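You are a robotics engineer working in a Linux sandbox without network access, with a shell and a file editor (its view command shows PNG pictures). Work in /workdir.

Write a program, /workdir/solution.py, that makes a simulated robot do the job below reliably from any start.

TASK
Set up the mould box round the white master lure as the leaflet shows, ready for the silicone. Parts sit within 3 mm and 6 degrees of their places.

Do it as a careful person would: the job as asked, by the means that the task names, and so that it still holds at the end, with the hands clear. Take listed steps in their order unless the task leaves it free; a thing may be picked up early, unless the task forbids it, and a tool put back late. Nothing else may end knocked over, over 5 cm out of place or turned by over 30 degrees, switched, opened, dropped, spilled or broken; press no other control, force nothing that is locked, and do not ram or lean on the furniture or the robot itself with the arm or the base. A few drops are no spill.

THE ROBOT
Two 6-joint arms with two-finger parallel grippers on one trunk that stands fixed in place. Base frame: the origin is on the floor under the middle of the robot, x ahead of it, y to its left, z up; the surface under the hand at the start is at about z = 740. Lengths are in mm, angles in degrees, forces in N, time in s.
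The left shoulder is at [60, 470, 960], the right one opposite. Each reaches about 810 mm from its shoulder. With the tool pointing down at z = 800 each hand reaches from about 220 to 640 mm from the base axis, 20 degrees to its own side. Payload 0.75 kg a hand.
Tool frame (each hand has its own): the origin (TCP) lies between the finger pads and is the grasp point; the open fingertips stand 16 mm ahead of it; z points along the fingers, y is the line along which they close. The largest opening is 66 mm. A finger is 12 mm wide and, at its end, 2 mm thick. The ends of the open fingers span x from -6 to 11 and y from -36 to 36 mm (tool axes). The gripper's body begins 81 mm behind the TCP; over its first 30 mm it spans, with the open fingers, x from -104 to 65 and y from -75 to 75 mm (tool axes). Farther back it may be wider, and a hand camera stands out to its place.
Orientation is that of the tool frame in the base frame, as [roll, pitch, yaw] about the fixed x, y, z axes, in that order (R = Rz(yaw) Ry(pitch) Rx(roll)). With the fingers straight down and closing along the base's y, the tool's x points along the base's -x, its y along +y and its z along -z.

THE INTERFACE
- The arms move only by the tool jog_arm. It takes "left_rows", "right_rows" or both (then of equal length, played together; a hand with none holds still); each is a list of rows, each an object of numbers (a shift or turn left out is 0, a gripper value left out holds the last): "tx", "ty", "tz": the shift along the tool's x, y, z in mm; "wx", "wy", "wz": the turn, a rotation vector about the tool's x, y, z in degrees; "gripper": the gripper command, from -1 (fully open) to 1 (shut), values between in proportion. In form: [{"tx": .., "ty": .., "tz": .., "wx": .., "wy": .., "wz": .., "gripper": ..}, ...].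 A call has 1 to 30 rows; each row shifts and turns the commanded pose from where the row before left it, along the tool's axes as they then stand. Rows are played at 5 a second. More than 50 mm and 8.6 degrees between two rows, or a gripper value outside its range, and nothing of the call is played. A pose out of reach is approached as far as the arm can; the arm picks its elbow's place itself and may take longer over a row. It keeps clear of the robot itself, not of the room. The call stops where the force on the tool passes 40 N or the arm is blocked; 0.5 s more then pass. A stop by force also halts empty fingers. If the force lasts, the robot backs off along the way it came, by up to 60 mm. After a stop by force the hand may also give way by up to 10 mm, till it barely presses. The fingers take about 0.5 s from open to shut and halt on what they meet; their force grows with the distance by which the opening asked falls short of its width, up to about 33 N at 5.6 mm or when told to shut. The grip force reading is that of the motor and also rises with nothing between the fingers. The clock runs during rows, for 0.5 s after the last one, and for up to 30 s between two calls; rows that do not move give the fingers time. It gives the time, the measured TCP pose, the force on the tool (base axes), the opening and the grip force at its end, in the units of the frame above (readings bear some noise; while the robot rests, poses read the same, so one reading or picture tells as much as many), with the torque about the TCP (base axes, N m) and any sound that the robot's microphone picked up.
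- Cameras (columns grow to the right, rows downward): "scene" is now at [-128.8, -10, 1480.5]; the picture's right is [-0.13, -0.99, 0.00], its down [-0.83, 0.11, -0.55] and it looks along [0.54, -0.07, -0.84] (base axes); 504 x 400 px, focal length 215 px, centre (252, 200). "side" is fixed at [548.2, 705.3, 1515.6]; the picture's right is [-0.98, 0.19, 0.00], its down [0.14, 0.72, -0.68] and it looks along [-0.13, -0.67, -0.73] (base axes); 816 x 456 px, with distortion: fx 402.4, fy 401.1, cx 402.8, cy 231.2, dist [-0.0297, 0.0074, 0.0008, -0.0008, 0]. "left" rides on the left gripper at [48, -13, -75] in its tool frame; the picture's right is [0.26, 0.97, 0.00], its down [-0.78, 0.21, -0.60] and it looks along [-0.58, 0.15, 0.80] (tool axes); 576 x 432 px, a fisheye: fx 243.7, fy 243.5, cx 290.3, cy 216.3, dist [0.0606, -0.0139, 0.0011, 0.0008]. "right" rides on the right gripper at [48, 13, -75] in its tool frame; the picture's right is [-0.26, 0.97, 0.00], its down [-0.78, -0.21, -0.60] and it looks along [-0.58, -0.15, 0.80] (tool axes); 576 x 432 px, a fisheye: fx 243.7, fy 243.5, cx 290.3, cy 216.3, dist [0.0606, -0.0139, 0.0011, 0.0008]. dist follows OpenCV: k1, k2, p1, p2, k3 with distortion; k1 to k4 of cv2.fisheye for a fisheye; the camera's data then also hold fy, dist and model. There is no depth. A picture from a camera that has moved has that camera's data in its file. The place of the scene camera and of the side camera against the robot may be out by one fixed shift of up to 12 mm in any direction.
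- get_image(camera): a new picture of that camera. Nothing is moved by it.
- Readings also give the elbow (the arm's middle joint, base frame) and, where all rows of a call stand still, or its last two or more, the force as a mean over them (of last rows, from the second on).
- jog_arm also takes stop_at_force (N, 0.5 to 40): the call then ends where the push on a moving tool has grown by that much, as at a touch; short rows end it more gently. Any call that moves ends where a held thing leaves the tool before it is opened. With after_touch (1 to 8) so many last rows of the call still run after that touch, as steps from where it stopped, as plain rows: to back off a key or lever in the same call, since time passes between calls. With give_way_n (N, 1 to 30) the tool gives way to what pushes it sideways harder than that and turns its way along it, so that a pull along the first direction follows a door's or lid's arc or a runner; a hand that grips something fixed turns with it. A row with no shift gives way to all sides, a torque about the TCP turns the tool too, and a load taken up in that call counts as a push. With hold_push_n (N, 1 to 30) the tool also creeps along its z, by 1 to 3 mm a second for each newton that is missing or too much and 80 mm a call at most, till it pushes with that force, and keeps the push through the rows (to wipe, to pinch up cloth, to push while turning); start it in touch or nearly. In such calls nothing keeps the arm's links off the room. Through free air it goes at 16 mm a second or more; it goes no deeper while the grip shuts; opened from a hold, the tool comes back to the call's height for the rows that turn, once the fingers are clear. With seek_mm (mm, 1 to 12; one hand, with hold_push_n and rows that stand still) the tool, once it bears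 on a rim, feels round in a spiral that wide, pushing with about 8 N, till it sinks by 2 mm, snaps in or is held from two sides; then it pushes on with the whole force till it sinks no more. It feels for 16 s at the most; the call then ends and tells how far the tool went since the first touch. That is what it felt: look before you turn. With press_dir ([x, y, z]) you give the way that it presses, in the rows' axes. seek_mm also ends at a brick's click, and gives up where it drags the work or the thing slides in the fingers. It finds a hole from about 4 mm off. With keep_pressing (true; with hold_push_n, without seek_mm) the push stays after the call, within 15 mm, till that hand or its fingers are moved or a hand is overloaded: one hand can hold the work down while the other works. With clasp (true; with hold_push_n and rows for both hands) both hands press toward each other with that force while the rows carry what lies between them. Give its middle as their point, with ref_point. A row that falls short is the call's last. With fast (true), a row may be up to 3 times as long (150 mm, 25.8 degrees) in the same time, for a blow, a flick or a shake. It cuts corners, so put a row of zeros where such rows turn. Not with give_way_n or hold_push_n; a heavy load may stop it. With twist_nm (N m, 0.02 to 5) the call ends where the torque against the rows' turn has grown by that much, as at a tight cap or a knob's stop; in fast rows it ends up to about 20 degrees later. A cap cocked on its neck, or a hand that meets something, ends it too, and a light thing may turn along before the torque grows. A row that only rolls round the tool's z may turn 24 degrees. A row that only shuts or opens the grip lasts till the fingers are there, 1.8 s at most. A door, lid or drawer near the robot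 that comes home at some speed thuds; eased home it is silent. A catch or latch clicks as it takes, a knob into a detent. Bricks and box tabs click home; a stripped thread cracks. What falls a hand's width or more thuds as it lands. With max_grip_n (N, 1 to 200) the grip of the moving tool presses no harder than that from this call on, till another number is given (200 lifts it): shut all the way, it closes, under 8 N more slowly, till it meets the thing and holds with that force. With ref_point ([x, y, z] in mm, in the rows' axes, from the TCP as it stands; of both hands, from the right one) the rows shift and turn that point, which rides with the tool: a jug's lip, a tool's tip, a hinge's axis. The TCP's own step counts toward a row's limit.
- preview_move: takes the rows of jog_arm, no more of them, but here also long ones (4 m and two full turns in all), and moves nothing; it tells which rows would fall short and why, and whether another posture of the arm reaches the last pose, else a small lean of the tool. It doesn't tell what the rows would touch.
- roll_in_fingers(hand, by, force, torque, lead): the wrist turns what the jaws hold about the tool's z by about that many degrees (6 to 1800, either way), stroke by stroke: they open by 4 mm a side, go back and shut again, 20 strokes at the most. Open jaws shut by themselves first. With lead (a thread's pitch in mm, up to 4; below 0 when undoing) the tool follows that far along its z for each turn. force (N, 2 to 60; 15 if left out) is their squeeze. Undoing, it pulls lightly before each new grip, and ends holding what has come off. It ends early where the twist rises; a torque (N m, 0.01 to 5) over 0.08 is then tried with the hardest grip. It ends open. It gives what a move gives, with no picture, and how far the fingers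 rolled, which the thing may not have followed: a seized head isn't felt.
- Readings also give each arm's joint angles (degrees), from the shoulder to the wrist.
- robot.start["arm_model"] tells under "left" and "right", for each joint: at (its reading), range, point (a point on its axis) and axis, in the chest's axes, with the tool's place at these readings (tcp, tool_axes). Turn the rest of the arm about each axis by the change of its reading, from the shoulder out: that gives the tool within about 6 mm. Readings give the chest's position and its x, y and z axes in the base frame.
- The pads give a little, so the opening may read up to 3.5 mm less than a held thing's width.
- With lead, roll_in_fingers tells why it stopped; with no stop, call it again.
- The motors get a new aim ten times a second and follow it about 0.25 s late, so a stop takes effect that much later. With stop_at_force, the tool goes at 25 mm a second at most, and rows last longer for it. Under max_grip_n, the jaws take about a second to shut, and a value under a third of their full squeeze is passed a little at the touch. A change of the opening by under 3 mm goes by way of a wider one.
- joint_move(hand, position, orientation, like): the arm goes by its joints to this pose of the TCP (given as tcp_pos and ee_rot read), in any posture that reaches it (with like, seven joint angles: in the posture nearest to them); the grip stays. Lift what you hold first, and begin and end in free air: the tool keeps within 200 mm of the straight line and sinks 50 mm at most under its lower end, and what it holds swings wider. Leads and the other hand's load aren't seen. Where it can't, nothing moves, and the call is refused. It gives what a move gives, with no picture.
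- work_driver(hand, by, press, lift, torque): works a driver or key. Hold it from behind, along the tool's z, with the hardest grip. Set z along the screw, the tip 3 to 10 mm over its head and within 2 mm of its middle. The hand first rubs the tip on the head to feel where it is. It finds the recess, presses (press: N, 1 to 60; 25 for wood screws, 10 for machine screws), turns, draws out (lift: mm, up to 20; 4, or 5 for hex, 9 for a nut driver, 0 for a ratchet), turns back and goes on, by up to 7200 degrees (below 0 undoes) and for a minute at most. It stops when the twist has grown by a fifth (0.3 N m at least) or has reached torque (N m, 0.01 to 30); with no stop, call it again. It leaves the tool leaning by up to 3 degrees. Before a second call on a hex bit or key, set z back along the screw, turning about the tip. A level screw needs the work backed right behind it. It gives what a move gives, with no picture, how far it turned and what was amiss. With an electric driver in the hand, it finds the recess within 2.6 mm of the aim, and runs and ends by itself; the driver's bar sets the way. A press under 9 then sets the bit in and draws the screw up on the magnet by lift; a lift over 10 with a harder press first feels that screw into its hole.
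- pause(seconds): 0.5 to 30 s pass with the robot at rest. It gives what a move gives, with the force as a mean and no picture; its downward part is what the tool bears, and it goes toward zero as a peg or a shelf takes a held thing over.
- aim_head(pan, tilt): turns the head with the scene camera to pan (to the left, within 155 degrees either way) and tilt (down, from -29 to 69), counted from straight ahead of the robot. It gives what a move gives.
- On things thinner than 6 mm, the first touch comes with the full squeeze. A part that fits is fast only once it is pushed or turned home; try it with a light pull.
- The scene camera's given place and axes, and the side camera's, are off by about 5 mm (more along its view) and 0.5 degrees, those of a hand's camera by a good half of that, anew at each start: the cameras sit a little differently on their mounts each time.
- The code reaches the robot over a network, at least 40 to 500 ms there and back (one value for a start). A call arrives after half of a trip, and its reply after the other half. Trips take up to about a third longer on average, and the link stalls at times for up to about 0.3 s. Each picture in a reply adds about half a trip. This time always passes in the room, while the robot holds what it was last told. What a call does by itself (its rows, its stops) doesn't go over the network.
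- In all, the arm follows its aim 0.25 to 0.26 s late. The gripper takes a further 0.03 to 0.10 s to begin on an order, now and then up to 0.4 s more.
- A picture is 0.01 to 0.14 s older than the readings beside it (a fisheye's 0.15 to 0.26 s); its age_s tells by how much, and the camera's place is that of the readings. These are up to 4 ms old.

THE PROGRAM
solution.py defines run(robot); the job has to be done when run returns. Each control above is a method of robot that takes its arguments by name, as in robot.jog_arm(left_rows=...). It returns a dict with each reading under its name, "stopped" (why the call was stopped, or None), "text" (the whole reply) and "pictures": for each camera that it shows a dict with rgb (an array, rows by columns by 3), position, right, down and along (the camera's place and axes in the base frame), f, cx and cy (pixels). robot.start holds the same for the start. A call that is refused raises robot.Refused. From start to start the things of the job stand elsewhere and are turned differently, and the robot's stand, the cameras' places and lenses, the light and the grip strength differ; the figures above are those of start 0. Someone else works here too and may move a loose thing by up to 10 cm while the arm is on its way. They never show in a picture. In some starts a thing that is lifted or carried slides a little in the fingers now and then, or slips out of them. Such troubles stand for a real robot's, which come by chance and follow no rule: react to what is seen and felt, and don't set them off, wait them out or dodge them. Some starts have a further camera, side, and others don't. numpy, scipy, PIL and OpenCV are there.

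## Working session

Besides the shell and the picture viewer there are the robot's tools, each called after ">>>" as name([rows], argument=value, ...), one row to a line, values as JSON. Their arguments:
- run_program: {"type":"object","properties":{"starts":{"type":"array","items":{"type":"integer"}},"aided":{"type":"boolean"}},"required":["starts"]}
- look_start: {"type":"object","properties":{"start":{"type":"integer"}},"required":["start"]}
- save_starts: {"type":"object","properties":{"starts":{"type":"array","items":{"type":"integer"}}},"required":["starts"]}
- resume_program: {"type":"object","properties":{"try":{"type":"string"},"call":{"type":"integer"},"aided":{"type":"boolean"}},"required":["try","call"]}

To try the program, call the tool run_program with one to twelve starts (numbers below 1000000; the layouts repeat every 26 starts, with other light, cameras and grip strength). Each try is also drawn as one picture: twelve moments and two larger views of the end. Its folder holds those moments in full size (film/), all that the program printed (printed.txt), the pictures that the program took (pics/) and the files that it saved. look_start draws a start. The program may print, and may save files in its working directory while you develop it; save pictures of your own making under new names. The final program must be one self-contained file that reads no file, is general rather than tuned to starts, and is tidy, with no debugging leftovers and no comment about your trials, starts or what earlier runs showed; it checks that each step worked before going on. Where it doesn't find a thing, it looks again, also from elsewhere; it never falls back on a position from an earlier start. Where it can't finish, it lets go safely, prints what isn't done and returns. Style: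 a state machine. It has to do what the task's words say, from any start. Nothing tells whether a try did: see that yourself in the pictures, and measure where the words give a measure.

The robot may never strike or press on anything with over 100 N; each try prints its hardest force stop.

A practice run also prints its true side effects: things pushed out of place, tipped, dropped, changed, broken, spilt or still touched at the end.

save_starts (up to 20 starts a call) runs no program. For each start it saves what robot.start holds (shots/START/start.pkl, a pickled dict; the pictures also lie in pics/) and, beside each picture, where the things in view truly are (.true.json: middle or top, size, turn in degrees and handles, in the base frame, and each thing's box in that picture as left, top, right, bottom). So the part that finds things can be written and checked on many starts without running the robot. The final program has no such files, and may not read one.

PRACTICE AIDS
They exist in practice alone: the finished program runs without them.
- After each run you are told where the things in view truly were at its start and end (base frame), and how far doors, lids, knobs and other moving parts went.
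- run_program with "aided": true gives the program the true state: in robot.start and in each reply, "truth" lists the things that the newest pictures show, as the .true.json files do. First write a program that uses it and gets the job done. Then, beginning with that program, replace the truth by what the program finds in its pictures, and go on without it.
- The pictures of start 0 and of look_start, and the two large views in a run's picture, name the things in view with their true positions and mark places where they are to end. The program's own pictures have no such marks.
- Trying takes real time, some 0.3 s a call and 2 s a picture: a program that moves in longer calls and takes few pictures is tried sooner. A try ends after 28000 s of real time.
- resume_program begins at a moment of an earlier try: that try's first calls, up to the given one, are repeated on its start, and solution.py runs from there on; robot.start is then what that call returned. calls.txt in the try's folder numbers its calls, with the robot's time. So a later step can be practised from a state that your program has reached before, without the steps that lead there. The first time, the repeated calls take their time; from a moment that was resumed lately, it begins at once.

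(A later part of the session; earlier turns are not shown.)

```bash
cd /workdir && cat parts/20_shapes.py parts/25_parts.py parts/90_dev.py
```

```text
# ---------------------------------------------------------------- shapes

class Solid:
    """A convex piece of a shape."""

    def __init__(self, points):
        hull = ConvexHull(np.asarray(points, float))
        self.planes = np.unique(hull.equations.round(4), axis=0)
        self.points = hull.points[hull.vertices]
        self.middle = (self.points.min(0) + self.points.max(0)) / 2
        self.radius = norm(self.points - self.middle, axis=1).max()

    def distance(self, points):
        return (points @ self.planes[:, :3].T + self.planes[:, 3]).max(-1)

    def hides(self, eye, points, grow=0.):
        """Which of the points lie behind this solid as seen from the eye."""
        hidden = np.zeros(len(points), bool)
        near = norm(np.cross(unit(points - eye), self.middle - eye), axis=1) < self.radius + 3 * abs(grow)
        if near.any():
            a = self.planes[:, :3] @ eye + self.planes[:, 3] - grow
            b = points[near] @ self.planes[:, :3].T + self.planes[:, 3] - grow
            t = a / (a - b + 1e-12)
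            enter = np.where(a > 0, np.where(b < 0, t, 9), 0).max(1)
            hidden[near] = enter < np.where((a <= 0) & (b > 0), t, 1).min(1)
        return hidden


def block(xs, ys, zs):
    return Solid(list(itertools.product(xs, ys, zs)))


def rectangle(x, y, at=(0, 0)):
    return np.array([(x, -y), (x, y), (-x, y), (-x, -y)], float) + at


def circle(radius, at=(0, 0), count=16):
    a = np.arange(count) * 2 * np.pi / count
    return radius * np.c_[np.cos(a), np.sin(a)] + at


def crease(a, b, face, other, spacing=2.5):
    """Samples along an edge: point, direction and the normals of the faces that meet there."""
    a, b = np.asarray(a, float), np.asarray(b, float)
    count = max(1, int(round(norm(b - a) / spacing)))
    along = (np.arange(count)[:, None] + .5) / count
    return np.hstack([a + along * (b - a), np.tile(np.r_[unit(b - a), face, other], (count, 1))])


def rim(outline, z, face=Z, spacing=2.5):
    """The creases round an anticlockwise outline; a clockwise one is the rim of a hole."""
    ends = np.c_[outline, np.full(len(outline), z)]
    return np.vstack([crease(a, b, face, unit(np.cross(b - a, Z)), spacing) for a, b in zip(ends, np.roll(ends, -1, 0))])


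def prism(outline, low, high, spacing=2.5, upright_spacing=2.5):
    outline = np.asarray(outline, float)
    sides = unit(np.cross(np.c_[np.roll(outline, -1, 0) - outline, np.zeros(len(outline))], Z))
    upright = [crease((*p, low), (*p, high), a, b, upright_spacing)
               for p, a, b in zip(outline, sides, np.roll(sides, 1, 0)) if np.cross(b, a)[2] > .5]
    return np.vstack([rim(outline, high, Z, spacing), rim(outline, low, -Z, spacing), *upright])


def rounded(creases, by):
    """The creases drawn in as far as rounded edges seem to be."""
    face, other = creases[:, 6:9], creases[:, 9:]
    return np.hstack([creases[:, :3] - by * (face + other) / (1 + (face * other).sum(1, keepdims=True)), creases[:, 3:]])


def apply_to_creases(T, creases):
    return np.hstack([apply(T, creases[:, :3]), (creases[:, 3:].reshape(-1, 3) @ T[:3, :3].T).reshape(-1, 9)])


def polyhedron(points, spacing=1.5):
    """The creases of the convex body round the points."""
    hull = ConvexHull(points)
    faces = hull.equations[:, :3]
    return np.vstack([crease(*hull.points[np.delete(hull.simplices[i], k)], faces[i], faces[j], spacing)
                      for i, around in enumerate(hull.neighbors) for k, j in enumerate(around)
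                      if i < j and faces[i] @ faces[j] < .9999])


def skin_of(rings):
    """Pairs of neighbouring points, each with its normal, on the smooth body through a stack of closed rings."""
    normals = unit(np.cross(np.roll(rings, -1, 1) - np.roll(rings, 1, 1), np.gradient(rings, axis=0)))
    grid = np.dstack([rings, normals])
    return np.vstack([np.dstack([grid, np.roll(grid, 1, 1)]).reshape(-1, 12),
                      np.dstack([grid[1:, ::4], grid[:-1, ::4]]).reshape(-1, 12)])


class Shape:
    """What a thing looks like and the room it takes: creases, a smooth skin, convex solids."""

    def __init__(self, solids, creases=(), skin=()):
        self.solids = solids
        self.creases = np.vstack([np.zeros((0, 12)), *creases])
        self.skin = np.vstack([np.zeros((0, 12)), *skin])
        self.corners = np.vstack([s.points for s in solids])
        self.radius = norm(self.corners, axis=1).max()

    def hides(self, eye, points, grow=0.):
        return np.any([s.hides(eye, points, grow) for s in self.solids], 0)

    def outline(self, eye):
        """Points and directions of the edges seen from the eye, and which of them border the background."""
        c = self.creases
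        sight = unit(eye - c[:, :3])
        front = np.c_[(sight * c[:, 6:9]).sum(1), (sight * c[:, 9:]).sum(1)]
        sharp = (c[:, 6:9] * c[:, 9:]).sum(1) < .6
        seen = (front.max(1) > .02) & (sharp | (front.min(1) < 0) | (c[:, 6:9] == c[:, 9:]).all(1))
        a, b = (((eye - self.skin[:, i:i + 3]) * self.skin[:, i + 3:i + 6]).sum(1) for i in (0, 6))
        grazed = a * b < 0
        share = (a[grazed] / (a - b)[grazed])[:, None]
        contour = self.skin[grazed, :6] * (1 - share) + self.skin[grazed, 6:] * share
        points = np.vstack([c[seen, :3], contour[:, :3]])
        outward = np.vstack([c[seen, 6:9] + c[seen, 9:], contour[:, 3:]])
        along = np.vstack([c[seen, 3:6], unit(np.cross(eye - contour[:, :3], contour[:, 3:]))])
        along[(np.cross(along, points - eye) * outward).sum(1) < 0] *= -1
        border = np.r_[front[seen].min(1) < 0, np.ones(grazed.sum(), bool)]
        clear = ~self.hides(eye, points, -.5)
        return points[clear], along[clear], border[clear]


def finger_solids(side):
    """One finger, with the inner face of its tip at y = 0."""
    blade = [(-1.2, 0, 16), (9, 0, 16), (-1.2, 1.5, 16), (9.4, 1.5, 16),
             (-27, 7, -57.5), (20, 5.4, -39.5), (21, 24.5, -41.5), (-8, 28, -59.5), (20, 7.5, -59.5)]
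    knuckle = [(x, y, z) for x, z in circle(10.5, (17.5, -51), 12) for y in (7, 28.5)]
    root = list(itertools.product((-22, 19.5), (7.3, 29), (-57.5, -82)))
    return [Solid(np.array(points) * (1, side, 1)) for points in (blade, knuckle, root)]


FINGERS = {side: Shape(finger_solids(side)) for side in (1, -1)}
TIP, CAMERA_AT = np.array([4., 0, 16]), np.array([48.2, 12.8, -74.5])
HAND_BODY = Shape([block((-32, 32), (-78, 78), (-112, -80)), block((-106, 0), (-26, 26), (-140, -90)),
                   block((-46, 46), (-46, 46), (-300, -100)), block((32, 68), (-31, 31), (-106, -70))])


def at_tip(d):
    """A step about the point between the fingertips, in the tool's axes."""
    return shift(TIP) @ step(d) @ shift(-TIP)


def finger_poses(tool, opening):
    return [(FINGERS[side], tool @ shift(0, side * opening / 2, 0)) for side in (1, -1)]


def finger_outline(opening):
    """The finger edges that stand out against the background in the hand's own camera."""
    lines = []
    for side in (1, -1):
        edges = [((-2.94, .52, 10.5), (-24.7, 6.48, -51.5)), ((9.83, 1.55, 12.5), (16.85, 16.64, -22.5))]
        lines += [crease(*((np.array(e) + (0, opening / 2, 0)) * (1, side, 1)), X, X, 1.5) for e in edges]
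    return Shape([block((0, 1), (0, 1), (90, 91))], lines)


# ---------------------------------------------------------------- the parts, each about its own middle

TABLE, BOARD = 740., 749.
PLATE_TOP, RECESS_DEPTH, SOCKET_DEPTH = 11.25, 2.3, 11.
SOCKETS = [(x, y) for x in (103, -103) for y in (32, -32)]
BED_TOP, HOLE_DEPTH, POCKET_DEPTH, LURE_RISE = 8., 8.5, 6., 1.1
BED_RISE = 2 * BED_TOP - RECESS_DEPTH
HOLES = [(x, y) for x in (-79, 66.2) for y in (19, -19)]
CAVITY_X = [-84.5, -83, -80, -76, -70, -62, -54, -45, -35, -25, -12, 0, 15, 30, 45, 58, 62, 65]
CAVITY_LEFT = [1.2, 3.5, 7.2, 9.9, 12.3, 14.7, 16.6, 18.6, 20.6, 21.2, 20.1, 18.4, 15.2, 11.8, 8.5, 5.5, 4.2, 1.8]
CAVITY_RIGHT = [-.8, -2.8, -5.5, -7.8, -11, -14.4, -16.4, -17.1, -17.5, -17.6, -17.2, -16.8, -14.6, -12, -9.6, -7.1, -5.4, -2.4]
# The lure's cross-sections: x, the middle in y, half the width, half the height.
LURE_SECTIONS = np.array([
    [-74.4, -73, -70, -65, -58, -48, -36, -22, -8, 8, 25, 42, 56, 65.7, 71.1, 74],
    [-1.8, -1.4, -.8, -.7, -1.3, -1.8, -1, .1, -.1, -.8, -1.7, -2.4, -2.6, -2.5, -2.2, -1.9],
    [1, 2.9, 5.8, 8.7, 11.7, 14.8, 16.8, 18.4, 18, 16.7, 13.2, 9.5, 7.3, 5.5, 4.1, 1.3],
    [1, 2.5, 4.2, 5.7, 7, 8.2, 8.8, 9.4, 9.1, 8.4, 7.1, 5.5, 4.2, 3.2, 2.2, .7]])


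def plate_shape():
    top, floor = PLATE_TOP, PLATE_TOP - RECESS_DEPTH
    solids = [block((-135, 135), (-60, 60), (-top, top - SOCKET_DEPTH)), block((-92.5, 92.5), (-29.5, 29.5), (0, floor)),
              block((-100.5, 100.5), (-21.5, 21.5), (0, floor))]
    creases = [prism(rectangle(135, 60), -top, top, 4)]
    for s in (1, -1):
        solids += [block((-135, 135), (s * 42.5, s * 60), (0, top)), block((s * 113.5, s * 135), (-60, 60), (0, top)),
                   block((-92.5, 92.5), (s * 29.5, s * 60), (0, top)), block((s * 100.5, s * 135), (-21.5, 21.5), (0, top))]
        for a, b, inward in (((-90, 29.5), (90, 29.5), -Y), ((100.5, -20), (100.5, 20), -X)):
            a, b = s * np.array(a), s * np.array(b)
            creases += [crease((*a, floor), (*b, floor), s * inward, s * inward, 4),
                        crease((*a, top), (*b, top), -s * inward, -s * inward, 4)]
    for x, y in SOCKETS:
        edge = rim(rectangle(10.5, 10.5, (x, y))[::-1], top)
        creases.append(edge[(np.abs(edge[:, 0]) > 100.5) | (np.abs(edge[:, 1]) > 29.5)])
    return Shape(solids, creases)


def bed_shape():
    corner = [(100, 21), (92.1, 21), (92.1, 29)]
    half = [(x, -y) for x, y in corner[::-1]] + corner
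    cavity = list(zip(CAVITY_X, CAVITY_LEFT)) + list(zip(CAVITY_X, CAVITY_RIGHT))[::-1]
    pocket = [(69.2, 4.7), (98.5, 10.6), (98.5, -10.6), (69.2, -4.7)]
    holes = [cavity, pocket] + [circle(5, at)[::-1] for at in HOLES]
    return Shape([block((-100, 100), (-21, 21), (-8, 8)), block((-92.1, 92.1), (-29, 29), (-8, 8))],
                 [prism(half + [(-x, -y) for x, y in half], -8, 8, 3)] + [rim(np.array(h), BED_TOP, Z, 3) for h in holes])


def lure_shape():
    """The lure as it lies on level ground, its tail a little down."""
    x, a = np.r_[-74.4, -74, np.arange(-73, 74, 2), 73.7, 74], np.arange(24) * np.pi / 12
    middle, width, height = (np.interp(x, LURE_SECTIONS[0], row)[:, None] for row in LURE_SECTIONS[1:])
    bulge = 1 + .07 * np.sin(2 * a) ** 2
    rings = np.stack([x[:, None] + 0 * a, middle + width * np.cos(a) * bulge, height * np.sin(a) * bulge], -1) @ ry(2).T
    return Shape([Solid(rings[i:j:4, ::3].reshape(-1, 3) * (1, .92, .92)) for i, j in ((1, 46), (45, 78))],
                 skin=[skin_of(rings)])


def wedge_shape():
    points = np.array([(x, side * y, z - 9.5) for side in (1, -1) for x, y, z in (
        (-14.2, 3.8, 0), (14, 10.1, 0), (-14.2, 3.8, 9.9), (14, 10.1, 12.4), (-13.1, 2.8, 14.4), (12.3, 8, 18.8))])
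    return Shape([Solid(points)], [polyhedron(points)])


def peg_shape():
    def ring(radius, z):
        return np.c_[circle(radius), np.full(16, z)]
    shoulder_rim = rim(circle(4.45), 8.6)
    shoulder_rim[:, 6:9] = unit(shoulder_rim[:, 9:] + .7 * Z)
    return Shape([Solid(np.vstack([ring(4.1, -10.5), ring(4.4, 8.6), ring(2.7, 10.7)]))],
                 [rim(circle(4.15), -10.5, -Z), shoulder_rim, rim(circle(2.7), 10.7)],
                 [skin_of(np.array([ring(4.1 + .25 * k, -10 + 18 * k) for k in np.linspace(0, 1, 13)]))])


def post_shape():
    side = [(9.85, -9.85), (9.85, -3.2), (5.4, -3.2), (5.4, 3.2), (9.85, 3.2)]
    outline = [(rz(90 * k) @ (x, y, 0))[:2] for k in range(4) for x, y in side]
    bars = [block((s * 3.2, s * 9.85), (t * 3.2, t * 9.85), (-31, 31)) for s in (1, -1) for t in (1, -1)]
    return Shape([block((-5.4, 5.4), (-5.4, 5.4), (-31, 31))] + bars, [rounded(prism(outline, -31, 31, 1.5, 4), .2)])


def wall_shape(half):
    points = np.array([(s * x, t * y, z) for s in (1, -1) for t in (1, -1) for z in (25, -25)
                       for x, y in ((half - 1.3, 2.3), (half, 1.3))])
    return Shape([Solid(points)], [rounded(polyhedron(points, 2.5), .17)])


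def board_shape(fittings):
    """A wooden board, its top at z = 0, with blocks (x, y, half length, half width, height) on it."""
    boxes = [((0, 0, 145, 120), -9, 0)] + [(f[:4], 0, f[4]) for f in fittings]
    return Shape([block((x - a, x + a), (y - b, y + b), (low, high)) for (x, y, a, b), low, high in boxes],
                 [prism(rectangle(a, b, (x, y)), low, high, 4) for (x, y, a, b), low, high in boxes])


PLATE, BED = plate_shape(), bed_shape()
LURE, WEDGE, PEG, POST = lure_shape(), wedge_shape(), peg_shape(), post_shape()
LONG_WALL, SHORT_WALL = wall_shape(97.1), wall_shape(26.1)
PARTS_BOARD = board_shape([(100, 0, 15, 90, 7)])
WALLS_BOARD = board_shape([(-85, 0, 21, 105, 7)] + [(x + side * 7, end * y, 4, 15, 12) for side in (1, -1) for end in (1, -1)
                                                    for x, y in ((-15, 55), (50, 60), (115, 60))])
LANDMARKS = {'plate': PLATE, 'parts board': PARTS_BOARD, 'walls board': WALLS_BOARD}
RACK = [(kind, pose(rz(-90), (x, y, 28))) for kind, x, y in (
    ('short wall', -15, 55), ('short wall', -15, -55), ('long wall', 50, 0), ('long wall', 115, 0))]




# ================================================================ DEV ONLY
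import resource, pickle, time, os, sys, traceback
np.set_printoptions(suppress=True, linewidth=220, precision=1, floatmode='fixed')
DEV = dict(limit=1500, skip=())
_LOG, _EV, _S = open('log.txt', 'w', buffering=1), [], dict(clock=0, truth=[], calls=0, pics=0, job=None, t0=time.time())
_NAMES = {'parting bed': 'bed', 'master lure': 'lure', 'sprue wedge': 'wedge', 'brass key peg': 'peg', 'grooved corner post': 'post',
          'long mould wall': 'long wall', 'short mould wall': 'short wall', 'mould plate': 'plate'}
_SH = {id(k.shape): n for n, k in KINDS.items()} | {id(s): n for n, s in LANDMARKS.items()} | {id(ROOM): 'room', id(LEAFLET): 'leaflet'}
def _note(*a): print('%6.1f c%d' % (_S['clock'], _S['calls']), *a, file=_LOG)
class _Stop(Exception): pass
class _Proxy:
    def __init__(s, r): s.r, s.start, s.Refused = r, r.start, r.Refused
    def __getattr__(s, n):
        def call(**k):
            if _S['clock'] > DEV['limit']: raise _Stop()
            r = getattr(s.r, n)(**k); _S['calls'] += 1; _S['clock'] = r.get('clock', _S['clock']); _S['truth'] = r.get('truth') or _S['truth']
            if n == 'get_image': _S['pics'] += 1
            if r.get('stopped') or 'seek_mm' in k or 'short by' in r['text'] or 'heard' in r['text'] or 'sound' in r['text']:
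                _note('   !', n, r.get('stopped'), ' / '.join(l for l in r['text'].split('\n') if not l.startswith(('left_', 'right_', 'chest', 'head', 'clock', 'truth')))[:420])
            _EV.append(('call', _S['calls'], n, {a: b for a, b in k.items() if 'rows' not in a}, {a: b for a, b in r.items() if a not in ('pictures', 'text', 'truth')}))
            return r
        return call
def _true(name, T):
    c = [t for t in _S['truth'] if _NAMES.get(t['name']) == name]
    return min(c, key=lambda t: norm(T[:3, 3] - t['centre'])) if c else None
def _rel(name, T):
    """truth of a part against its seat, in the true plate's frame"""
    t, p, P = _true(name, T), _true('plate', T), _S['job'].scene.fixtures['plate'][1]
    if not t or not p: return 'T?'
    return 'TRUE %s t%d' % (np.array(t['centre']) - p['centre'] - (T[:3, 3] - P[:3, 3]), t['tilt'])
_look = Arm.look
def _look2(s):
    v = _look(s); v.n = _S['pics']; v.call = _S['calls']
    _EV.append(('view', v.n, s.hand, v.joints, v.opening, v.pose.copy(), s.mount, s.tint, cv2.imencode('.jpg', v.rgb, [1, 96])[1], (v.focal, v.centre, v.dist), _S['truth'])); return v
Arm.look = _look2
_locate = locate
def locate(shape, T, views, spread, blockers=(), tries=1):
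    m = _locate(shape, T, views, spread, blockers, tries)
    if len(views) == 1 and hasattr(views[0], 'n'): name = 'assembly' if shape is _S.get('assembly') else _SH.get(id(shape)); _EV.append(('match', views[0].n, name, T, m.pose, m.score, m.count, views[0].pose.copy(), spread)); _S['m', name] = m
    return m
def _wrap(name, after):
    f = getattr(Job, name)
    def g(s, *a, **k):
        _S['job'] = s
        try: r = f(s, *a, **k)
        except Setback as e:
            if name.upper() in State.__members__: _note(name.upper(), 'SETBACK', e, 'p%d' % _S['pics'])
            raise
        after(s, r); return r
    setattr(Job, name, g)
def _sc(n): m = _S.get(('m', n)); return '%.2f/%d' % (m.score, m.count) if m else '-'
def _survey(s, r):
    _note('SURVEY', 'p%d' % _S['pics'], len(s.calibration.sightings), 'sightings', s.calibration.values[:30], 'real %.0f' % (time.time() - _S['t0']), os.cpu_count())
    for n, (_, T) in s.scene.fixtures.items(): _note('  ', n, T[:3, 3], '%.1f' % heading(T[:, 0]))
    _note('  ', *['%s %s t%.0f;' % (p.kind.name, p.pose[:3, 3].round().astype(int), angle(p.pose[:3, 2], Z)) for p in s.scene.parts])
    _EV.append(('scene', {n: T for n, (_, T) in s.scene.fixtures.items()}, [(p.kind.name, p.pose) for p in s.scene.parts], s.calibration.values))
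    s.scene.steps = [st for st in s.scene.steps if st[0].kind.name not in DEV['skip']]
def _stop(x): return '%s tilt%.0f%s o%.0f%s' % (x.arm.hand[0], angle(x.tool[:3, 2], -Z) * np.sign(-x.tool[2, 0]), ' SKEW%s' % x.askew[3:] if x.askew.any() else '', x.opening, apply(x.grip, TIP).round().astype(int))
def _choose(s, r):
    if r is State.APPROACH: _note('CHOOSE', s.part.kind.name, s.part.pose[:3, 3], '->', s.place and s.place.poses[0][:2, 3], _stop(s.take), 'SPOT %s' % s.spot[:3, 3] if s.spot is not None else '', 'PASS' * s.passed, 'cpu %.0f' % time.process_time())
def _hold(s): return gap(shift(TIP), s.arm.hold @ s.take.grip @ shift(TIP))
def _approach(s, r):
    t = _true(s.part.kind.name, s.part.pose); _note('APPROACH', r.name, 'p%d' % _S['pics'], _sc(s.part.kind.name), s.part.pose[:3, 3], t and t['centre'])
_wrap('survey', _survey); _wrap('choose', _choose); _wrap('approach', _approach)
_fit_hold = Job.fit_hold
def _fit_hold2(s, view, hold, sigmas, tries=2):
    m = _fit_hold(s, view, hold, sigmas, tries)
    if sigmas is FIRM: _S['firm'], _S['slid'] = '%.2f/%d' % (m.score, m.count), ''
    else: _S['slid'] = _S.get('slid', '') + '%.2f,' % m.score
    return m
Job.fit_hold = _fit_hold2
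_check_hold = Job.check_hold
def _check_hold2(s, view):
    g = s.arm.gripped; _check_hold(s, view)
    _S['hold'] = 'hold %s %s %s%s o%.1f' % (_hold(s), _S['firm'], _S['slid'], ' SLID' * (g is not s.arm.gripped), s.arm.opening)
    if sys._getframe(1).f_code.co_name in ('sink', 'hand_over', 'set_down'): _note('    look p%d' % _S['pics'], _S['hold'], *([_now(s)] if sys._getframe(1).f_code.co_name == 'sink' else []))
Job.check_hold = _check_hold2
_wrap('grasp', lambda s, r: _note('GRASP', 'p%d' % _S['pics'], _S['hold'], 'F', s.arm.reply[s.arm.hand + '_grasp_force']))
def _seat(s): return s.scene.base_of(s.place) @ s.seat_pose
def _now(s): return '%s %s' % (gap(s.drift @ _seat(s), s.arm.tool @ s.arm.hold), _rel(s.part.kind.name, _seat(s)))
_wrap('hover', lambda s, r: _note('    hover', -s.offset(s.drift @ _seat(s))))
_wrap('sink', lambda s, r: _note('    sink ', -s.offset(s.drift @ _seat(s)), 'F', s.arm.reply[s.arm.hand + '_wrist_force']))
_wrap('observe_seat', lambda s, r: _note('  obs p%d' % _S['pics'], -s.offset(r), _sc('assembly'), _S['hold'], _rel(s.part.kind.name, _seat(s))))
for _n in ('search', 'seat', 'set_down', 'inspect', 'recover', 'finish', 'hand_over', 'align', 'examine'): _wrap(_n, lambda s, r, n=_n: n == 'seat' or _note(n.upper(), r and r.name, 'p%d' % _S['pics']))
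_wrap('carry', lambda s, r: r is State.SEAT or _note('CARRY', r.name, _stop(s.leave), s.leave.pose[:3, 3], _stop(s.take) if r is State.HAND_OVER else ''))
_wrap('check', lambda s, r: _note('CHECK', s.part.kind.name, r.name, 'p%d' % _S['pics'], _sc(s.part.kind.name), _rel(s.part.kind.name, s.part.pose)))
_assembly = Scene.assembly
def _assembly2(s):
    shape, parts = _assembly(s); _S['assembly'] = shape; return shape, parts
Scene.assembly = _assembly2
_judge = Job.judge
def _judge2(s, part, views):
    m, ok = _judge(s, part, views); off = misfit(part.kind, m.pose, part.pose)
    if not ok or sys._getframe(1).f_code.co_name == 'check': _note('  judge', part.kind.name, ok, '%.2f/%d' % (m.score, m.count), -off, np.array(foot_moves(part.kind, part.pose, off)), _sc('assembly'), _rel(part.kind.name, part.pose))
    return m, ok
Job.judge = _judge2
_slide = Job.slide
def _slide2(s, tool, **k):
    _slide(s, tool, **k); who = sys._getframe(1).f_code.co_name
    if who in ('tuck_in', 'feed_in'): _note('    ' + who[:4], gap(s.drift @ _seat(s), s.arm.tool @ s.arm.hold), 'F', s.arm.reply[s.arm.hand + '_wrist_force'], 'o', s.arm.opening, s.arm.reply[s.arm.hand + '_grasp_force'])
Job.slide = _slide2
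_follow = Arm.follow
def _follow2(s, waypoints, rest=1, free=True, **k):
    q0, sag, fr, s0 = s.joints, s.sag, s.friction, s.sense; r = _follow(s, waypoints, rest, free, **k)
    _EV.append(('follow', _S['calls'], s.hand, q0, waypoints[-1], s.aim, s.joints, s0, s.sense, sag, fr, free, r, sys._getframe(1).f_code.co_name)); return r
Arm.follow = _follow2
_ce = chamfer_evidence
def chamfer_evidence(T, view):
    e = _ce(T, view); _note('    chamfer p%d %.2f' % (view.n, e), 'a%.0f d%.0f' % (angle(view.eye - T[:3, 3], Z), norm(view.eye - T[:3, 3])), _rel('peg', T)); return e
def run(robot):
    try: Job(_Proxy(robot)).run()
    except _Stop: _note('TIME UP')
    except Exception: _note(traceback.format_exc()); print(traceback.format_exc()[-150:])
    finally:
        pickle.dump(_EV, open('ev.pkl', 'wb')); j = _S['job']
        print('placed', sum(p.part is not None for p in j.scene.places), 'clock', _S['clock'], 'real %.0f cpu %.0f' % (time.time() - _S['t0'], time.process_time()), 'pics', _S['pics'], 'MB', resource.getrusage(0).ru_maxrss // 1024)
```

```bash
cd /workdir && cat parts/57_finder.py parts/50_arm.py
```

```text
# ---------------------------------------------------------------- finding things

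def table_tint(views):
    """The colour that a camera gives to the grey table."""
    points = np.array(list(itertools.product(range(300, 700, 12), range(-600, 460, 12), [TABLE])))
    tints = []
    for view in views:
        seen = view.colours(view.project(points[view.sees(points, grow=4)])[None])[0]
        seen = seen[seen[:, 2] > np.percentile(seen[:, 2], 90) - .35]
        tints.append(np.median(seen[seen[:, 1] < np.percentile(seen[:, 1], 30) + .06], 0))
    return np.median(tints, 0)


def blurred(image, millimetres):
    return cv2.GaussianBlur(image, (0, 0), millimetres / Overhead.PITCH)


def paleness(red, yellow, light):
    around = cv2.morphologyEx(blurred(light, 2), cv2.MORPH_OPEN, np.ones((35, 35), np.uint8))
    return ramp(light - around, .06, .25) * ramp(-yellow, -.16, -.08)


def glint(red, yellow, light):
    detail = np.abs(light - blurred(light, 3))
    return ramp(blurred(detail * ramp(-yellow, -.3, -.15), 3), .01, .09)


STAINS = {
    'plate': lambda red, yellow, light: ramp(-red - yellow, .02, .14) * ramp(-light, 0, .3) * ramp(red - yellow, -.2, -.1),
    'wood': lambda red, yellow, light: ramp(yellow, .08, .17) * ramp(red, .04, .1),
    'bed': lambda red, yellow, light: ramp(yellow - red, .22, .36) * ramp(-red, .1, .2),
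    'wedge': lambda red, yellow, light: ramp(red - .8 * yellow, .28, .5),
    'peg': lambda red, yellow, light: ramp(yellow - 1.5 * red, .1, .28) * ramp(yellow, .3, .55) * ramp(red, -.05, .05),
    'wall': lambda red, yellow, light: ramp(red, .3, .42) * ramp(yellow - .6 * red, -.05, .08) * ramp(red - .55 * yellow, 0, .1),
    'print': lambda red, yellow, light: ramp(np.abs(light - blurred(light, 18)), .04, .16),
    'lure': paleness, 'post': glint}


class Overhead:
    """Views laid flat on a level plane, leaving out where they show the given things."""

    PITCH = 1.5

    def __init__(self, views, low, high, z, things=()):
        xs, ys = (np.arange(a, b, self.PITCH) for a, b in zip(low, high))
        self.points = np.stack(np.meshgrid(xs, ys, [z], indexing='ij'), -1)[:, :, 0]
        self.layers, coarse = [], self.points[1::3, 1::3]
        for view in views:
            sight = coarse - view.eye
            ground = view.eye + sight * (view.eye[2] - TABLE - 1) / (view.eye[2] - z)
            seen = view.sees(ground.reshape(-1, 3), things, 3).reshape(coarse.shape[:2])
            weight = seen * (view.eye[2] - z) / norm(sight, axis=-1) ** 3 * 1e5
            if weight.max() > .3:
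                pixels = cv2.resize(view.project(coarse), None, fx=3, fy=3)[:len(xs), :len(ys)]
                weight = cv2.resize(weight, None, fx=3, fy=3)[:len(xs), :len(ys)]
                self.layers.append(((view.colours(pixels) - view.arm.tint).astype(np.float32), weight.astype(np.float32) ** 2))
        self.points = self.points[:3 * coarse.shape[0], :3 * coarse.shape[1]]

    def stain(self, name):
        """How much each spot looks like the named stuff, the nearer views counting more."""
        total, weights = np.zeros((2, *self.points.shape[:2]), np.float32)
        for colours, weight in self.layers:
            total += weight * STAINS[name](*np.moveaxis(colours, -1, 0))
            weights += weight
        return total / (weights + .02)

    def peaks(self, name, outline, yaws, count, least, allowed=1):
        """The places and turns at which an outline best takes in the stain."""
        stain, size = self.stain(name), int(norm(outline, axis=1).max() / self.PITCH) + 10
        merit, best_yaw = np.zeros((2, *stain.shape), np.float32)
        for yaw in yaws:
            inside = np.zeros((2 * size + 1, 2 * size + 1), np.float32)
            cv2.fillPoly(inside, [np.round(outline @ rz(yaw)[1::-1, :2].T / self.PITCH + size).astype(np.int32)], 1)
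            around = cv2.dilate(inside, np.ones((15, 15), np.uint8)) - inside
            fit = cv2.filter2D(stain, -1, inside / inside.sum() - .5 * around / around.sum(), borderType=cv2.BORDER_CONSTANT) * allowed
            best_yaw[fit > merit], merit = yaw, np.maximum(fit, merit)
        found = []
        while len(found) < count and merit.max() > least:
            at = np.unravel_index(merit.argmax(), merit.shape)
            found.append(Match(pose(rz(best_yaw[at]), self.points[at]), score=merit[at]))
            near = np.abs(apply(inv(found[-1].pose), self.points)[..., :2]) < 1.3 * np.abs(outline).max(0) + 5
            merit[near.all(-1)] = 0
        return found


WORKSPACE = np.array([(225., -720), (870, 560)])


def rough_landmarks(views):
    """First guesses at the plate and the two boards."""
    overhead = Overhead(views, (270, -650), (720, 500), BOARD + 5)
    plates = overhead.peaks('plate', rectangle(135, 60), range(0, 180, 5), 1, .05)
    boards = overhead.peaks('wood', rectangle(145, 120), range(-40, 41, 4), 2, .3)
    if len(plates) + len(boards) < 3:
        raise Setback('the plate and the two boards were not all seen')
    walls = overhead.stain('wall')
    boards.sort(key=lambda board: walls[norm(overhead.points - board.pose[:3, 3], axis=-1) < 120].mean())
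    return {name: pose(peak.pose[:3, :3], (*peak.pose[:2, 3], z)) for name, peak, z in zip(
        LANDMARKS, plates + boards, (TABLE + PLATE_TOP, BOARD, BOARD))}


def nearest_views(views, point, count, blockers=()):
    seeing = [view for view in views if view.sees((point + np.r_[np.eye(3), -np.eye(3)] * 6), blockers).mean() > .6]
    return sorted(seeing, key=lambda view: norm(view.eye - point))[:count]


def merit(match):
    return match.score * match.count / (match.count + 15)


def best_match(shape, guesses, views, sigmas, blockers=(), finalists=3):
    """Fits a shape from each guess roughly, and the most promising of them exactly."""
    rough = [search(shape, T, views, upright_spread(T, sigmas), blockers, (1, .4), 400) for T in guesses]
    best = sorted(rough, key=lambda m: -m.score)[:finalists]
    return max((locate(shape, m.pose, views, upright_spread(m.pose, np.array(sigmas) * .5), blockers) for m in best), key=merit)


def find_surroundings(scene, views):
    """Adds the table with the wall at its right end, and the leaflet that stands behind the plate."""
    blockers = scene.things(['room', 'leaflet'])
    corners = [shift(x, y, TABLE) for x in range(220, 400, 50) for y in range(-770, -580, 50)]
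    scene.fixtures['room'] = ROOM, best_match(ROOM, corners, views, (20, 20, 0, 0, 0, .7), blockers).pose
    behind = scene.pose_of('plate')[:2, 3] + np.array([(80, -450), (450, 450)])
    for peak in Overhead(views, *behind, BOARD, blockers).peaks('print', rectangle(50, LEAFLET_HALF), range(-24, 25, 4), 1, .02):
        feet = [shift(0, 0, TABLE - BOARD) @ peak.pose @ shift(x, y, 0) for x in (-90, -70, -50) for y in (-25, 25)]
        facing = sorted(views, key=lambda view: -Edges(view, LEAFLET, feet[2]).count)[:6]
        scene.fixtures['leaflet'] = LEAFLET, best_match(LEAFLET, feet, facing, (10, 20, 0, 0, 0, 4), blockers, 4).pose


def find_plate(scene, views):
    """Looks for the plate all over the table."""
    for peak in Overhead(views, *WORKSPACE, BOARD + 10).peaks('plate', rectangle(135, 60), range(0, 180, 5), 1, .03):
        guesses = [pose(peak.pose[:3, :3] @ R, (*peak.pose[:2, 3], TABLE + PLATE_TOP)) for R in turns(2)]
        T = min(guesses, key=lambda T: angle(T[:3, 0], scene.pose_of('plate')[:3, 0]))
        scene.move('plate', best_match(PLATE, [T] * 4, views, (8, 8, 0, 0, 0, 3)).pose)


def follow_board(scene, name, view):
    """Brings a board and the parts on it up to date from a view; tells whether it was plainly seen."""
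    shape, T = scene.fixtures[name]
    match = locate(shape, T, [view], upright_spread(T, (4, 4, .5, .2, .2, 1.5)), scene.things([name]), 3)
    plain = match.score > .5 and match.count > 60
    if plain:
        scene.move(name, T @ step(gap(T, match.pose) * FLAT))
    return plain


Look = collections.namedtuple('Look', 'stain height outline yaws attitudes fallen', defaults=[()])
HALF_TURN = range(0, 180, 6)
LOOKS = {'bed': [Look('bed', 18, rectangle(100, 29), HALF_TURN, turns(2))],
         'lure': [Look('lure', 12, circle(1) * (72, 17), HALF_TURN, turns(2), BELLY_UP)],
         'wedge': [Look('wedge', 12, circle(11), [0], turns(12),
                        [R @ KINDS['wedge'].levelled(rx(s * 90)) for R in turns(10) for s in (1, -1)])],
         'peg': [Look('peg', 13, circle(5), [0], turns(1) + [R @ ry(90) for R in turns(10)])],
         'post': [Look('post', 58, circle(12), [0], turns(16)[:4]), Look('post', 17, rectangle(31, 11), HALF_TURN, [ry(90)])],
         'long wall': [Look('wall', 40, rectangle(97, 8), HALF_TURN, turns(1)), Look('wall', 8, rectangle(97, 25), HALF_TURN, [rx(90)])],
         'short wall': [Look('wall', 40, rectangle(26, 8), HALF_TURN, turns(1)), Look('wall', 8, rectangle(26, 25), HALF_TURN, [rx(90)])]}
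LABEL = Shape([block((-141, -112), (-46, 46), (-9, 1))])


def rest_on(ground, kind, T):
    """The pose let down onto the ground and, where there is a step under it or beside it, also propped on that."""
    points = kind.cloud @ T[:3, :3].T
    xy = np.vstack([points[:, :2] + margin * unit(points[:, :2]) for margin in (-2, 6)])
    floors = np.maximum(ground.floor(xy + T[:2, 3]), TABLE)
    ways = [(np.eye(3), np.median(floors[:len(points)]))]
    if np.ptp(floors) > 1:
        uphill = unit((floors - floors.mean()) @ xy)
        slope = min(1.3 * np.ptp(floors) / np.ptp(points[:, :2] @ uphill), .55)
        ways.append((turn_onto(Z, np.r_[-slope * uphill, 1]), floors.min()))
    return [pose(R @ T[:3, :3], (*T[:2, 3], z - (points @ R[2]).min())) for R, z in ways]


def fit_resting(scene, kind, guesses, views, doubt):
    """The best fit of a part that rests near one of the guessed poses."""
    blockers = scene.things()
    ground = Obstacles(blockers)
    rested = [way for T in guesses for way in rest_on(ground, kind, T)]
    views = nearest_views(views, rested[0][:3, 3] + 3 * Z, 4, blockers)
    if not views:
        return Match(guesses[0])
    turn, lean = min(12, 80 * doubt / kind.shape.radius), .5 if len(rested) == len(guesses) else 4
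    T = best_match(kind.shape, rested, views, (doubt, doubt, min(lean, 2.5), lean, lean, turn), blockers).pose
    flat, *leaning = rest_on(ground, kind, pose(kind.levelled(T[:3, :3]), T[:3, 3]))
    lean = 2 if kind.name == 'lure' else .3
    match = locate(kind.shape, flat, views, upright_spread(flat, (2, 2, .6, lean, lean, 3)), blockers)
    tilted = [locate(kind.shape, T, views, upright_spread(T, (2, 2, 2, 5, 5, 3)), blockers) for T in [T, *leaning] * len(leaning)]
    return max([match] + [other for other in tilted if merit(other) > merit(match) + .05], key=merit)


def refit(scene, part, views, doubt):
    """A closer fit of a part that is already known."""
    kind, blockers = part.kind, scene.things([part])
    leaning = norm(rotvec(kind.levelled(part.pose[:3, :3]) @ part.pose[:3, :3].T)) > 2
    lean = 2.5 if leaning or kind.name == 'lure' else .5
    sigmas = (doubt, doubt, .8, lean, lean, min(8, 60 * doubt / kind.shape.radius))
    near = locate(kind.shape, part.pose, views, upright_spread(part.pose, sigmas), blockers, 3)
    around = [shift(x, y, 0) @ near.pose for radius in (1.5, 3) for x, y in circle(radius * doubt, count=int(4 * radius))]
    far = best_match(kind.shape, around, views, sigmas, blockers, 4)
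    return far if merit(far) > merit(near) + .05 else near


def candidates(scene, kind, look, views, count, on_plate):
    """Where the pictures have a part's colour and outline, on the table or else on the plate."""
    if on_plate:
        corners = apply(scene.pose_of('plate'), PLATE.corners)[:, :2]
        known = [(part.kind.shape, part.pose) for part in scene.parts if LOOKS[part.kind.name][0].stain == look.stain]
        overhead = Overhead(views, corners.min(0) - 60, corners.max(0) + 60, TABLE + 2 * PLATE_TOP + 6 + look.height, known)
        return overhead.peaks(look.stain, look.outline, look.yaws, count, .08)
    known = scene.things(['room', *LANDMARKS] + [part for part in scene.parts if part.kind.wall and look.stain == 'post'])
    if look.stain in ('lure', 'post'):
        known += [scene.fixtures['plate']] + [(LABEL, scene.pose_of(name)) for name in ('parts board', 'walls board')]
    overhead = Overhead(views, *WORKSPACE, TABLE + look.height, known)
    floors = Obstacles([scene.fixtures['room']]).floor(overhead.points.reshape(-1, 3))
    on_table = (floors.round() == TABLE).reshape(overhead.points.shape[:2]).astype(np.uint8)
    return overhead.peaks(look.stain, look.outline, look.yaws, count, .08, cv2.erode(on_table, np.ones((9, 9), np.uint8)))


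def find_parts(scene, kind, views, count, on_plate=(False,)):
    """Matches for up to so many parts of a kind that the scene does not hold yet, the best first."""
    matches = []
    for look, where in itertools.product(LOOKS[kind.name], on_plate):
        for peak in candidates(scene, kind, look, views, count + 2, where):
            for attitudes, trust in ((look.attitudes, 1), (look.fallen, 1 if kind in scene.dropped else .8)):
                if attitudes:
                    matches.append(fit_resting(scene, kind, [peak.pose @ pose(R) for R in attitudes], views, 4))
                    matches[-1].score *= trust * min(1, .5 + 1.5 * peak.score)
    found, known = [], [(kind.shape, part.pose) for part in scene.parts if part.kind is kind]
    for match in sorted(matches, key=lambda m: -m.score):
        taken = known + [(kind.shape, other.pose) for other in found]
        if match.score > .42 and not (taken and Obstacles(taken).distance(apply(match.pose, kind.cloud * .6)).min() < 0):
            found.append(match)
    return found[:count]


def relocate(scene, part, views, doubt):
    """A closer fit of a known part; where that is poor, the part is sought afresh round its place, in any attitude."""
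    match = refit(scene, part, views, doubt)
    if match.score < .7:
        rest = copy.copy(scene)
        rest.parts = [other for other in scene.parts if other is not part]
        for other in find_parts(rest, part.kind, views, 2, (False, True)):
            if norm(other.pose[:3, 3] - part.pose[:3, 3]) < 60 and merit(other) > merit(match) + .08:
                if part.kind.name == 'peg' and other.pose[:3, 2] @ part.pose[:3, 2] < 0:
                    other.pose = other.pose @ pose(rx(180))
                part.tumbled = part.tumbled or other.pose[2, 2] < .5
                return other
    return match


def chamfer_evidence(T, view):
    """From a view down on a peg: above zero if its end face is the small one within the chamfer, below zero if it is the plain one."""
    radii, middles = np.arange(.5, 4.1, .1), np.array(list(itertools.product(np.arange(-1.6, 1.7, .2), repeat=2)))
    rings = middles[:, None, None] + radii[:, None, None] * circle(1, count=32)
    pixels = view.project(apply(T, np.insert(rings, 2, 10.6, -1)))
    tone = sample(view.tone, pixels.reshape(len(middles), -1, 2)).reshape(*rings.shape[:3], 3)
    outward = np.abs(tone[:, 4:] - tone[:, :-4]).mean(-1) / .4
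    around = np.abs(np.roll(tone, 1, 2) - np.roll(tone, -1, 2)).mean(-1)[:, 2:-2] / (np.pi / 8)
    roundest = (outward * radii[2:-2, None] - around).sum((1, 2)).argmax()
    inner, outer = np.interp((2.2, 3.3), radii[2:-2], np.median(outward[roundest], 1))
    return inner - .3 * outer


# ---------------------------------------------------------------- one arm

ROW_KEYS = ('tx', 'ty', 'tz', 'wx', 'wy', 'wz')
SAG, SAG_PER_LOAD = np.array([0, .1, .27, 0, 0, 0]), np.array([0, .18, 0, 0, 0, 0])
FRICTION, FRICTION_PER_LOAD = np.array([.17, .3, .33, .18, .14, .15]), np.array([0, .13, 0, 0, 0, 0])
BACK_OFF = np.array([.25, .45, .5, .4, .4, .4])
HIGHEST_AIMS, LEAST_ELBOW = np.array([180, 69.8, 180, 180, 180, 180]), 15
FULLY_OPEN, FULL_FORCE = 66., 200


class Setback(Exception):
    """A step did not go as it should."""


def grip_command(opening):
    return float(np.clip(1 - 2 * opening / FULLY_OPEN, -1, 1))


def tool_jacobian(hand, q, point):
    """How a point riding on the tool (mm) and the tool's turn (degrees) follow the joints."""
    _, axes, points = links(hand, q)
    return np.vstack([np.radians(np.cross(axes, point - points)).T, axes.T])


class Arm:
    """An arm with its calibration, its hand camera and the allowance for its joints' friction."""

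    def __init__(self, robot, hand):
        self.robot, self.hand = robot, hand
        self.errors = np.zeros(15)
        self.read(robot.start)
        self.aim, self.sense, self.refused = self.joints.copy(), np.zeros(6), []
        self.sag, self.friction = SAG.copy(), FRICTION.copy()
        self.lens = View(robot.start['pictures'][hand])
        tool = forward(hand, self.joints)
        self.told_mount = pose(tool[:3, :3].T @ self.lens.pose[:3, :3], CAMERA_AT * (1, HANDS[hand], 1))
        self.told_shift = self.lens.eye - (tool @ self.told_mount)[:3, 3]
        self.home = inverse(hand, pose(ry(5) @ DOWN, (300, -470 * HANDS[hand], 960)))
        self.mount, self.tint = self.told_mount.copy(), np.zeros(3)
        self.part, self.width, self.hold, self.gripped = None, 0., None, None

    def read(self, reply):
        """Joint angles that agree best with both the joint and the pose readings."""
        hand = self.hand
        q = np.delete(np.array(reply[hand + '_joint angles'], float), 2)
        T, told = forward(hand, q), Rotation.from_euler('xyz', reply[hand + '_ee_rot'], degrees=True).as_matrix()
        miss = np.r_[reply[hand + '_tcp_pos'] - T[:3, 3], rotvec(told @ T[:3, :3].T)]
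        J = tool_jacobian(hand, q, T[:3, 3])
        self.joints = q + np.linalg.solve(J.T @ J + np.eye(6), J.T @ miss)
        self.opening, self.reply = reply[hand + '_opening'], reply

    def ends(self, errors):
        """The errors of the shoulder's place and of the tool's, as poses before and after the joints."""
        base = shift(shoulder(self.hand))
        return base @ step(errors[6:12]) @ inv(base), shift(errors[12:])

    def tool_at(self, q, errors=None):
        errors = self.errors if errors is None else errors
        before, after = self.ends(errors)
        return before @ forward(self.hand, q + errors[:6]) @ after

    def joints_for(self, T):
        before, after = self.ends(self.errors)
        return inverse(self.hand, inv(before) @ T @ inv(after)) - self.errors[:6]

    @property
    def tool(self):
        return self.tool_at(self.joints)

    @property
    def holding(self):
        return bool(self.part) and self.opening > max(self.width - 8, 1.5)

    def things(self):
        """Shape and pose of the hand and of what it holds."""
        tool = self.tool
        return [(HAND_BODY, tool), *finger_poses(tool, self.opening)] + ([(self.part.kind.shape, tool @ self.hold)] if self.part else [])

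    def look(self):
        view = View(self.robot.get_image(camera=self.hand)['pictures'][self.hand])
        q = inverse(self.hand, shift(-self.told_shift) @ view.pose @ inv(self.told_mount))
        self.joints = self.joints if np.abs(q - self.joints).max() > 3 else q
        view.arm, view.joints, view.opening = self, self.joints, self.opening
        return self.place_view(view)

    def place_view(self, view):
        view.mount, view.pose = self.mount, self.tool_at(view.joints) @ self.mount
        return view

    def imagine(self, tool):
        """A view that tells what the camera would take in with the open hand at that pose."""
        view = copy.copy(self.lens)
        view.arm, view.opening, view.mount, view.pose = self, FULLY_OPEN, self.mount, tool @ self.mount
        return view

    def play(self, aims, opening=None, **options):
        """Leads the joints' aims through the list; returns False if the robot broke the move off."""
        rows, q = [], self.aim
        for goal in np.minimum(aims, HIGHEST_AIMS):
            for count in itertools.count(1):
                tools = [forward(self.hand, q + (goal - q) * i / count) for i in range(count + 1)]
                steps = np.array([gap(a, b) for a, b in zip(tools, tools[1:])])
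                if max(norm(steps[:, :3], axis=1).max() / 40, norm(steps[:, 3:], axis=1).max() / 8,
                       np.abs(goal - q).max() / count / 9) < 1:
                    break
            rows += [dict(zip(ROW_KEYS, s.round(6).tolist())) for s in steps]
            q = goal
        if opening is not None:
            rows[0]['gripper'] = grip_command(opening)
        for first in range(0, len(rows), 30):
            reply = self.robot.jog_arm(**{self.hand + '_rows': rows[first:first + 30]}, **options)
            self.read(reply)
            if reply['stopped'] or 'short by' in reply['text']:
                self.aim, self.sense = self.joints.copy(), np.zeros(6)
                self.refused += [q] * (not reply['stopped'])
                return False
        self.aim = q
        return True

    def lag(self, q, sense):
        """How far the joints come to rest from their aims after moving in the given senses."""
        load = gravity_load(self.hand, q)[1]
        return self.sag + SAG_PER_LOAD * load - sense * (self.friction + FRICTION_PER_LOAD * load)

    def learn(self, miss):
        """Moves down teach the sag of all joints, moves up the shoulder's friction."""
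        miss = np.clip(miss, -.8, .8)
        lesson = miss * (.25 + .6 * miss ** 2 / (miss ** 2 + .12))
        if self.sense[1] < 0:
            lesson = lesson * np.eye(6)[1] / 2
            self.friction = np.clip(self.friction + lesson, FRICTION - .7, FRICTION + .7)
        self.sag = np.clip(self.sag + lesson, SAG - 1.2, SAG + 1.2)

    def follow(self, waypoints, rest=1, free=True, **options):
        """Takes the joints themselves through the waypoints, aiming past each by its friction."""
        if waypoints[-1][1] > HIGHEST_AIMS[1] + .8 or waypoints[-1][2] < LEAST_ELBOW:
            raise Setback('the place is out of reach')
        q, sense, aims = self.joints, self.sense, []
        moving = np.abs(np.array(waypoints) - q).max(0) > .07
        for goal in waypoints:
            turned = np.where(np.abs(goal - q) > .02, np.sign(goal - q), sense) * moving
            if np.abs(self.lag(q, turned) - self.lag(q, sense)).max() > .5:
                aims.append(q - self.lag(q, turned * .85))
            aims.append(goal - self.lag(goal, turned))
            q, sense = goal, turned
        done = self.play(aims + aims[-1:] * rest, **options)
        if done:
            self.sense = sense
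            self.learn(free * moving * (aims[-1] < HIGHEST_AIMS) * (self.joints - q))
        return done

    def poise(self, tool, **options):
        """Comes to rest at a pose with each joint last turning as it will on the way down from there."""
        goal = self.joints_for(tool)
        back = goal - np.where(self.joints_for(shift(0, 0, -5) @ tool) - goal < -.02, -1, 1) * BACK_OFF
        return self.follow([back, back, goal], **options)

    def slide(self, tool, **options):
        """Takes the tool straight to a pose."""
        start = self.tool
        way = gap(start, tool)
        count = 1 + int(max(norm(way[:3]) / 12, norm(way[3:]) / 6))
        return self.follow([self.joints_for(start @ step(way * (i + 1) / count)) for i in range(count)], **options)

    def grip(self, opening, force=FULL_FORCE):
        if abs(opening - self.opening) > 1.5:
            self.play([self.aim] * 3, opening, max_grip_n=force)

    def settle(self, q):
        """Goes by the joints to a posture, after which the aim is known again."""
        T = forward(self.hand, q)
        self.read(self.robot.joint_move(hand=self.hand, position=T[:3, 3].tolist(), like=np.insert(q, 2, 0).tolist(),
                                        orientation=Rotation.from_matrix(T[:3, :3]).as_euler('xyz', degrees=True).tolist()))
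        self.aim, self.sense = q.copy(), np.zeros(6)
```

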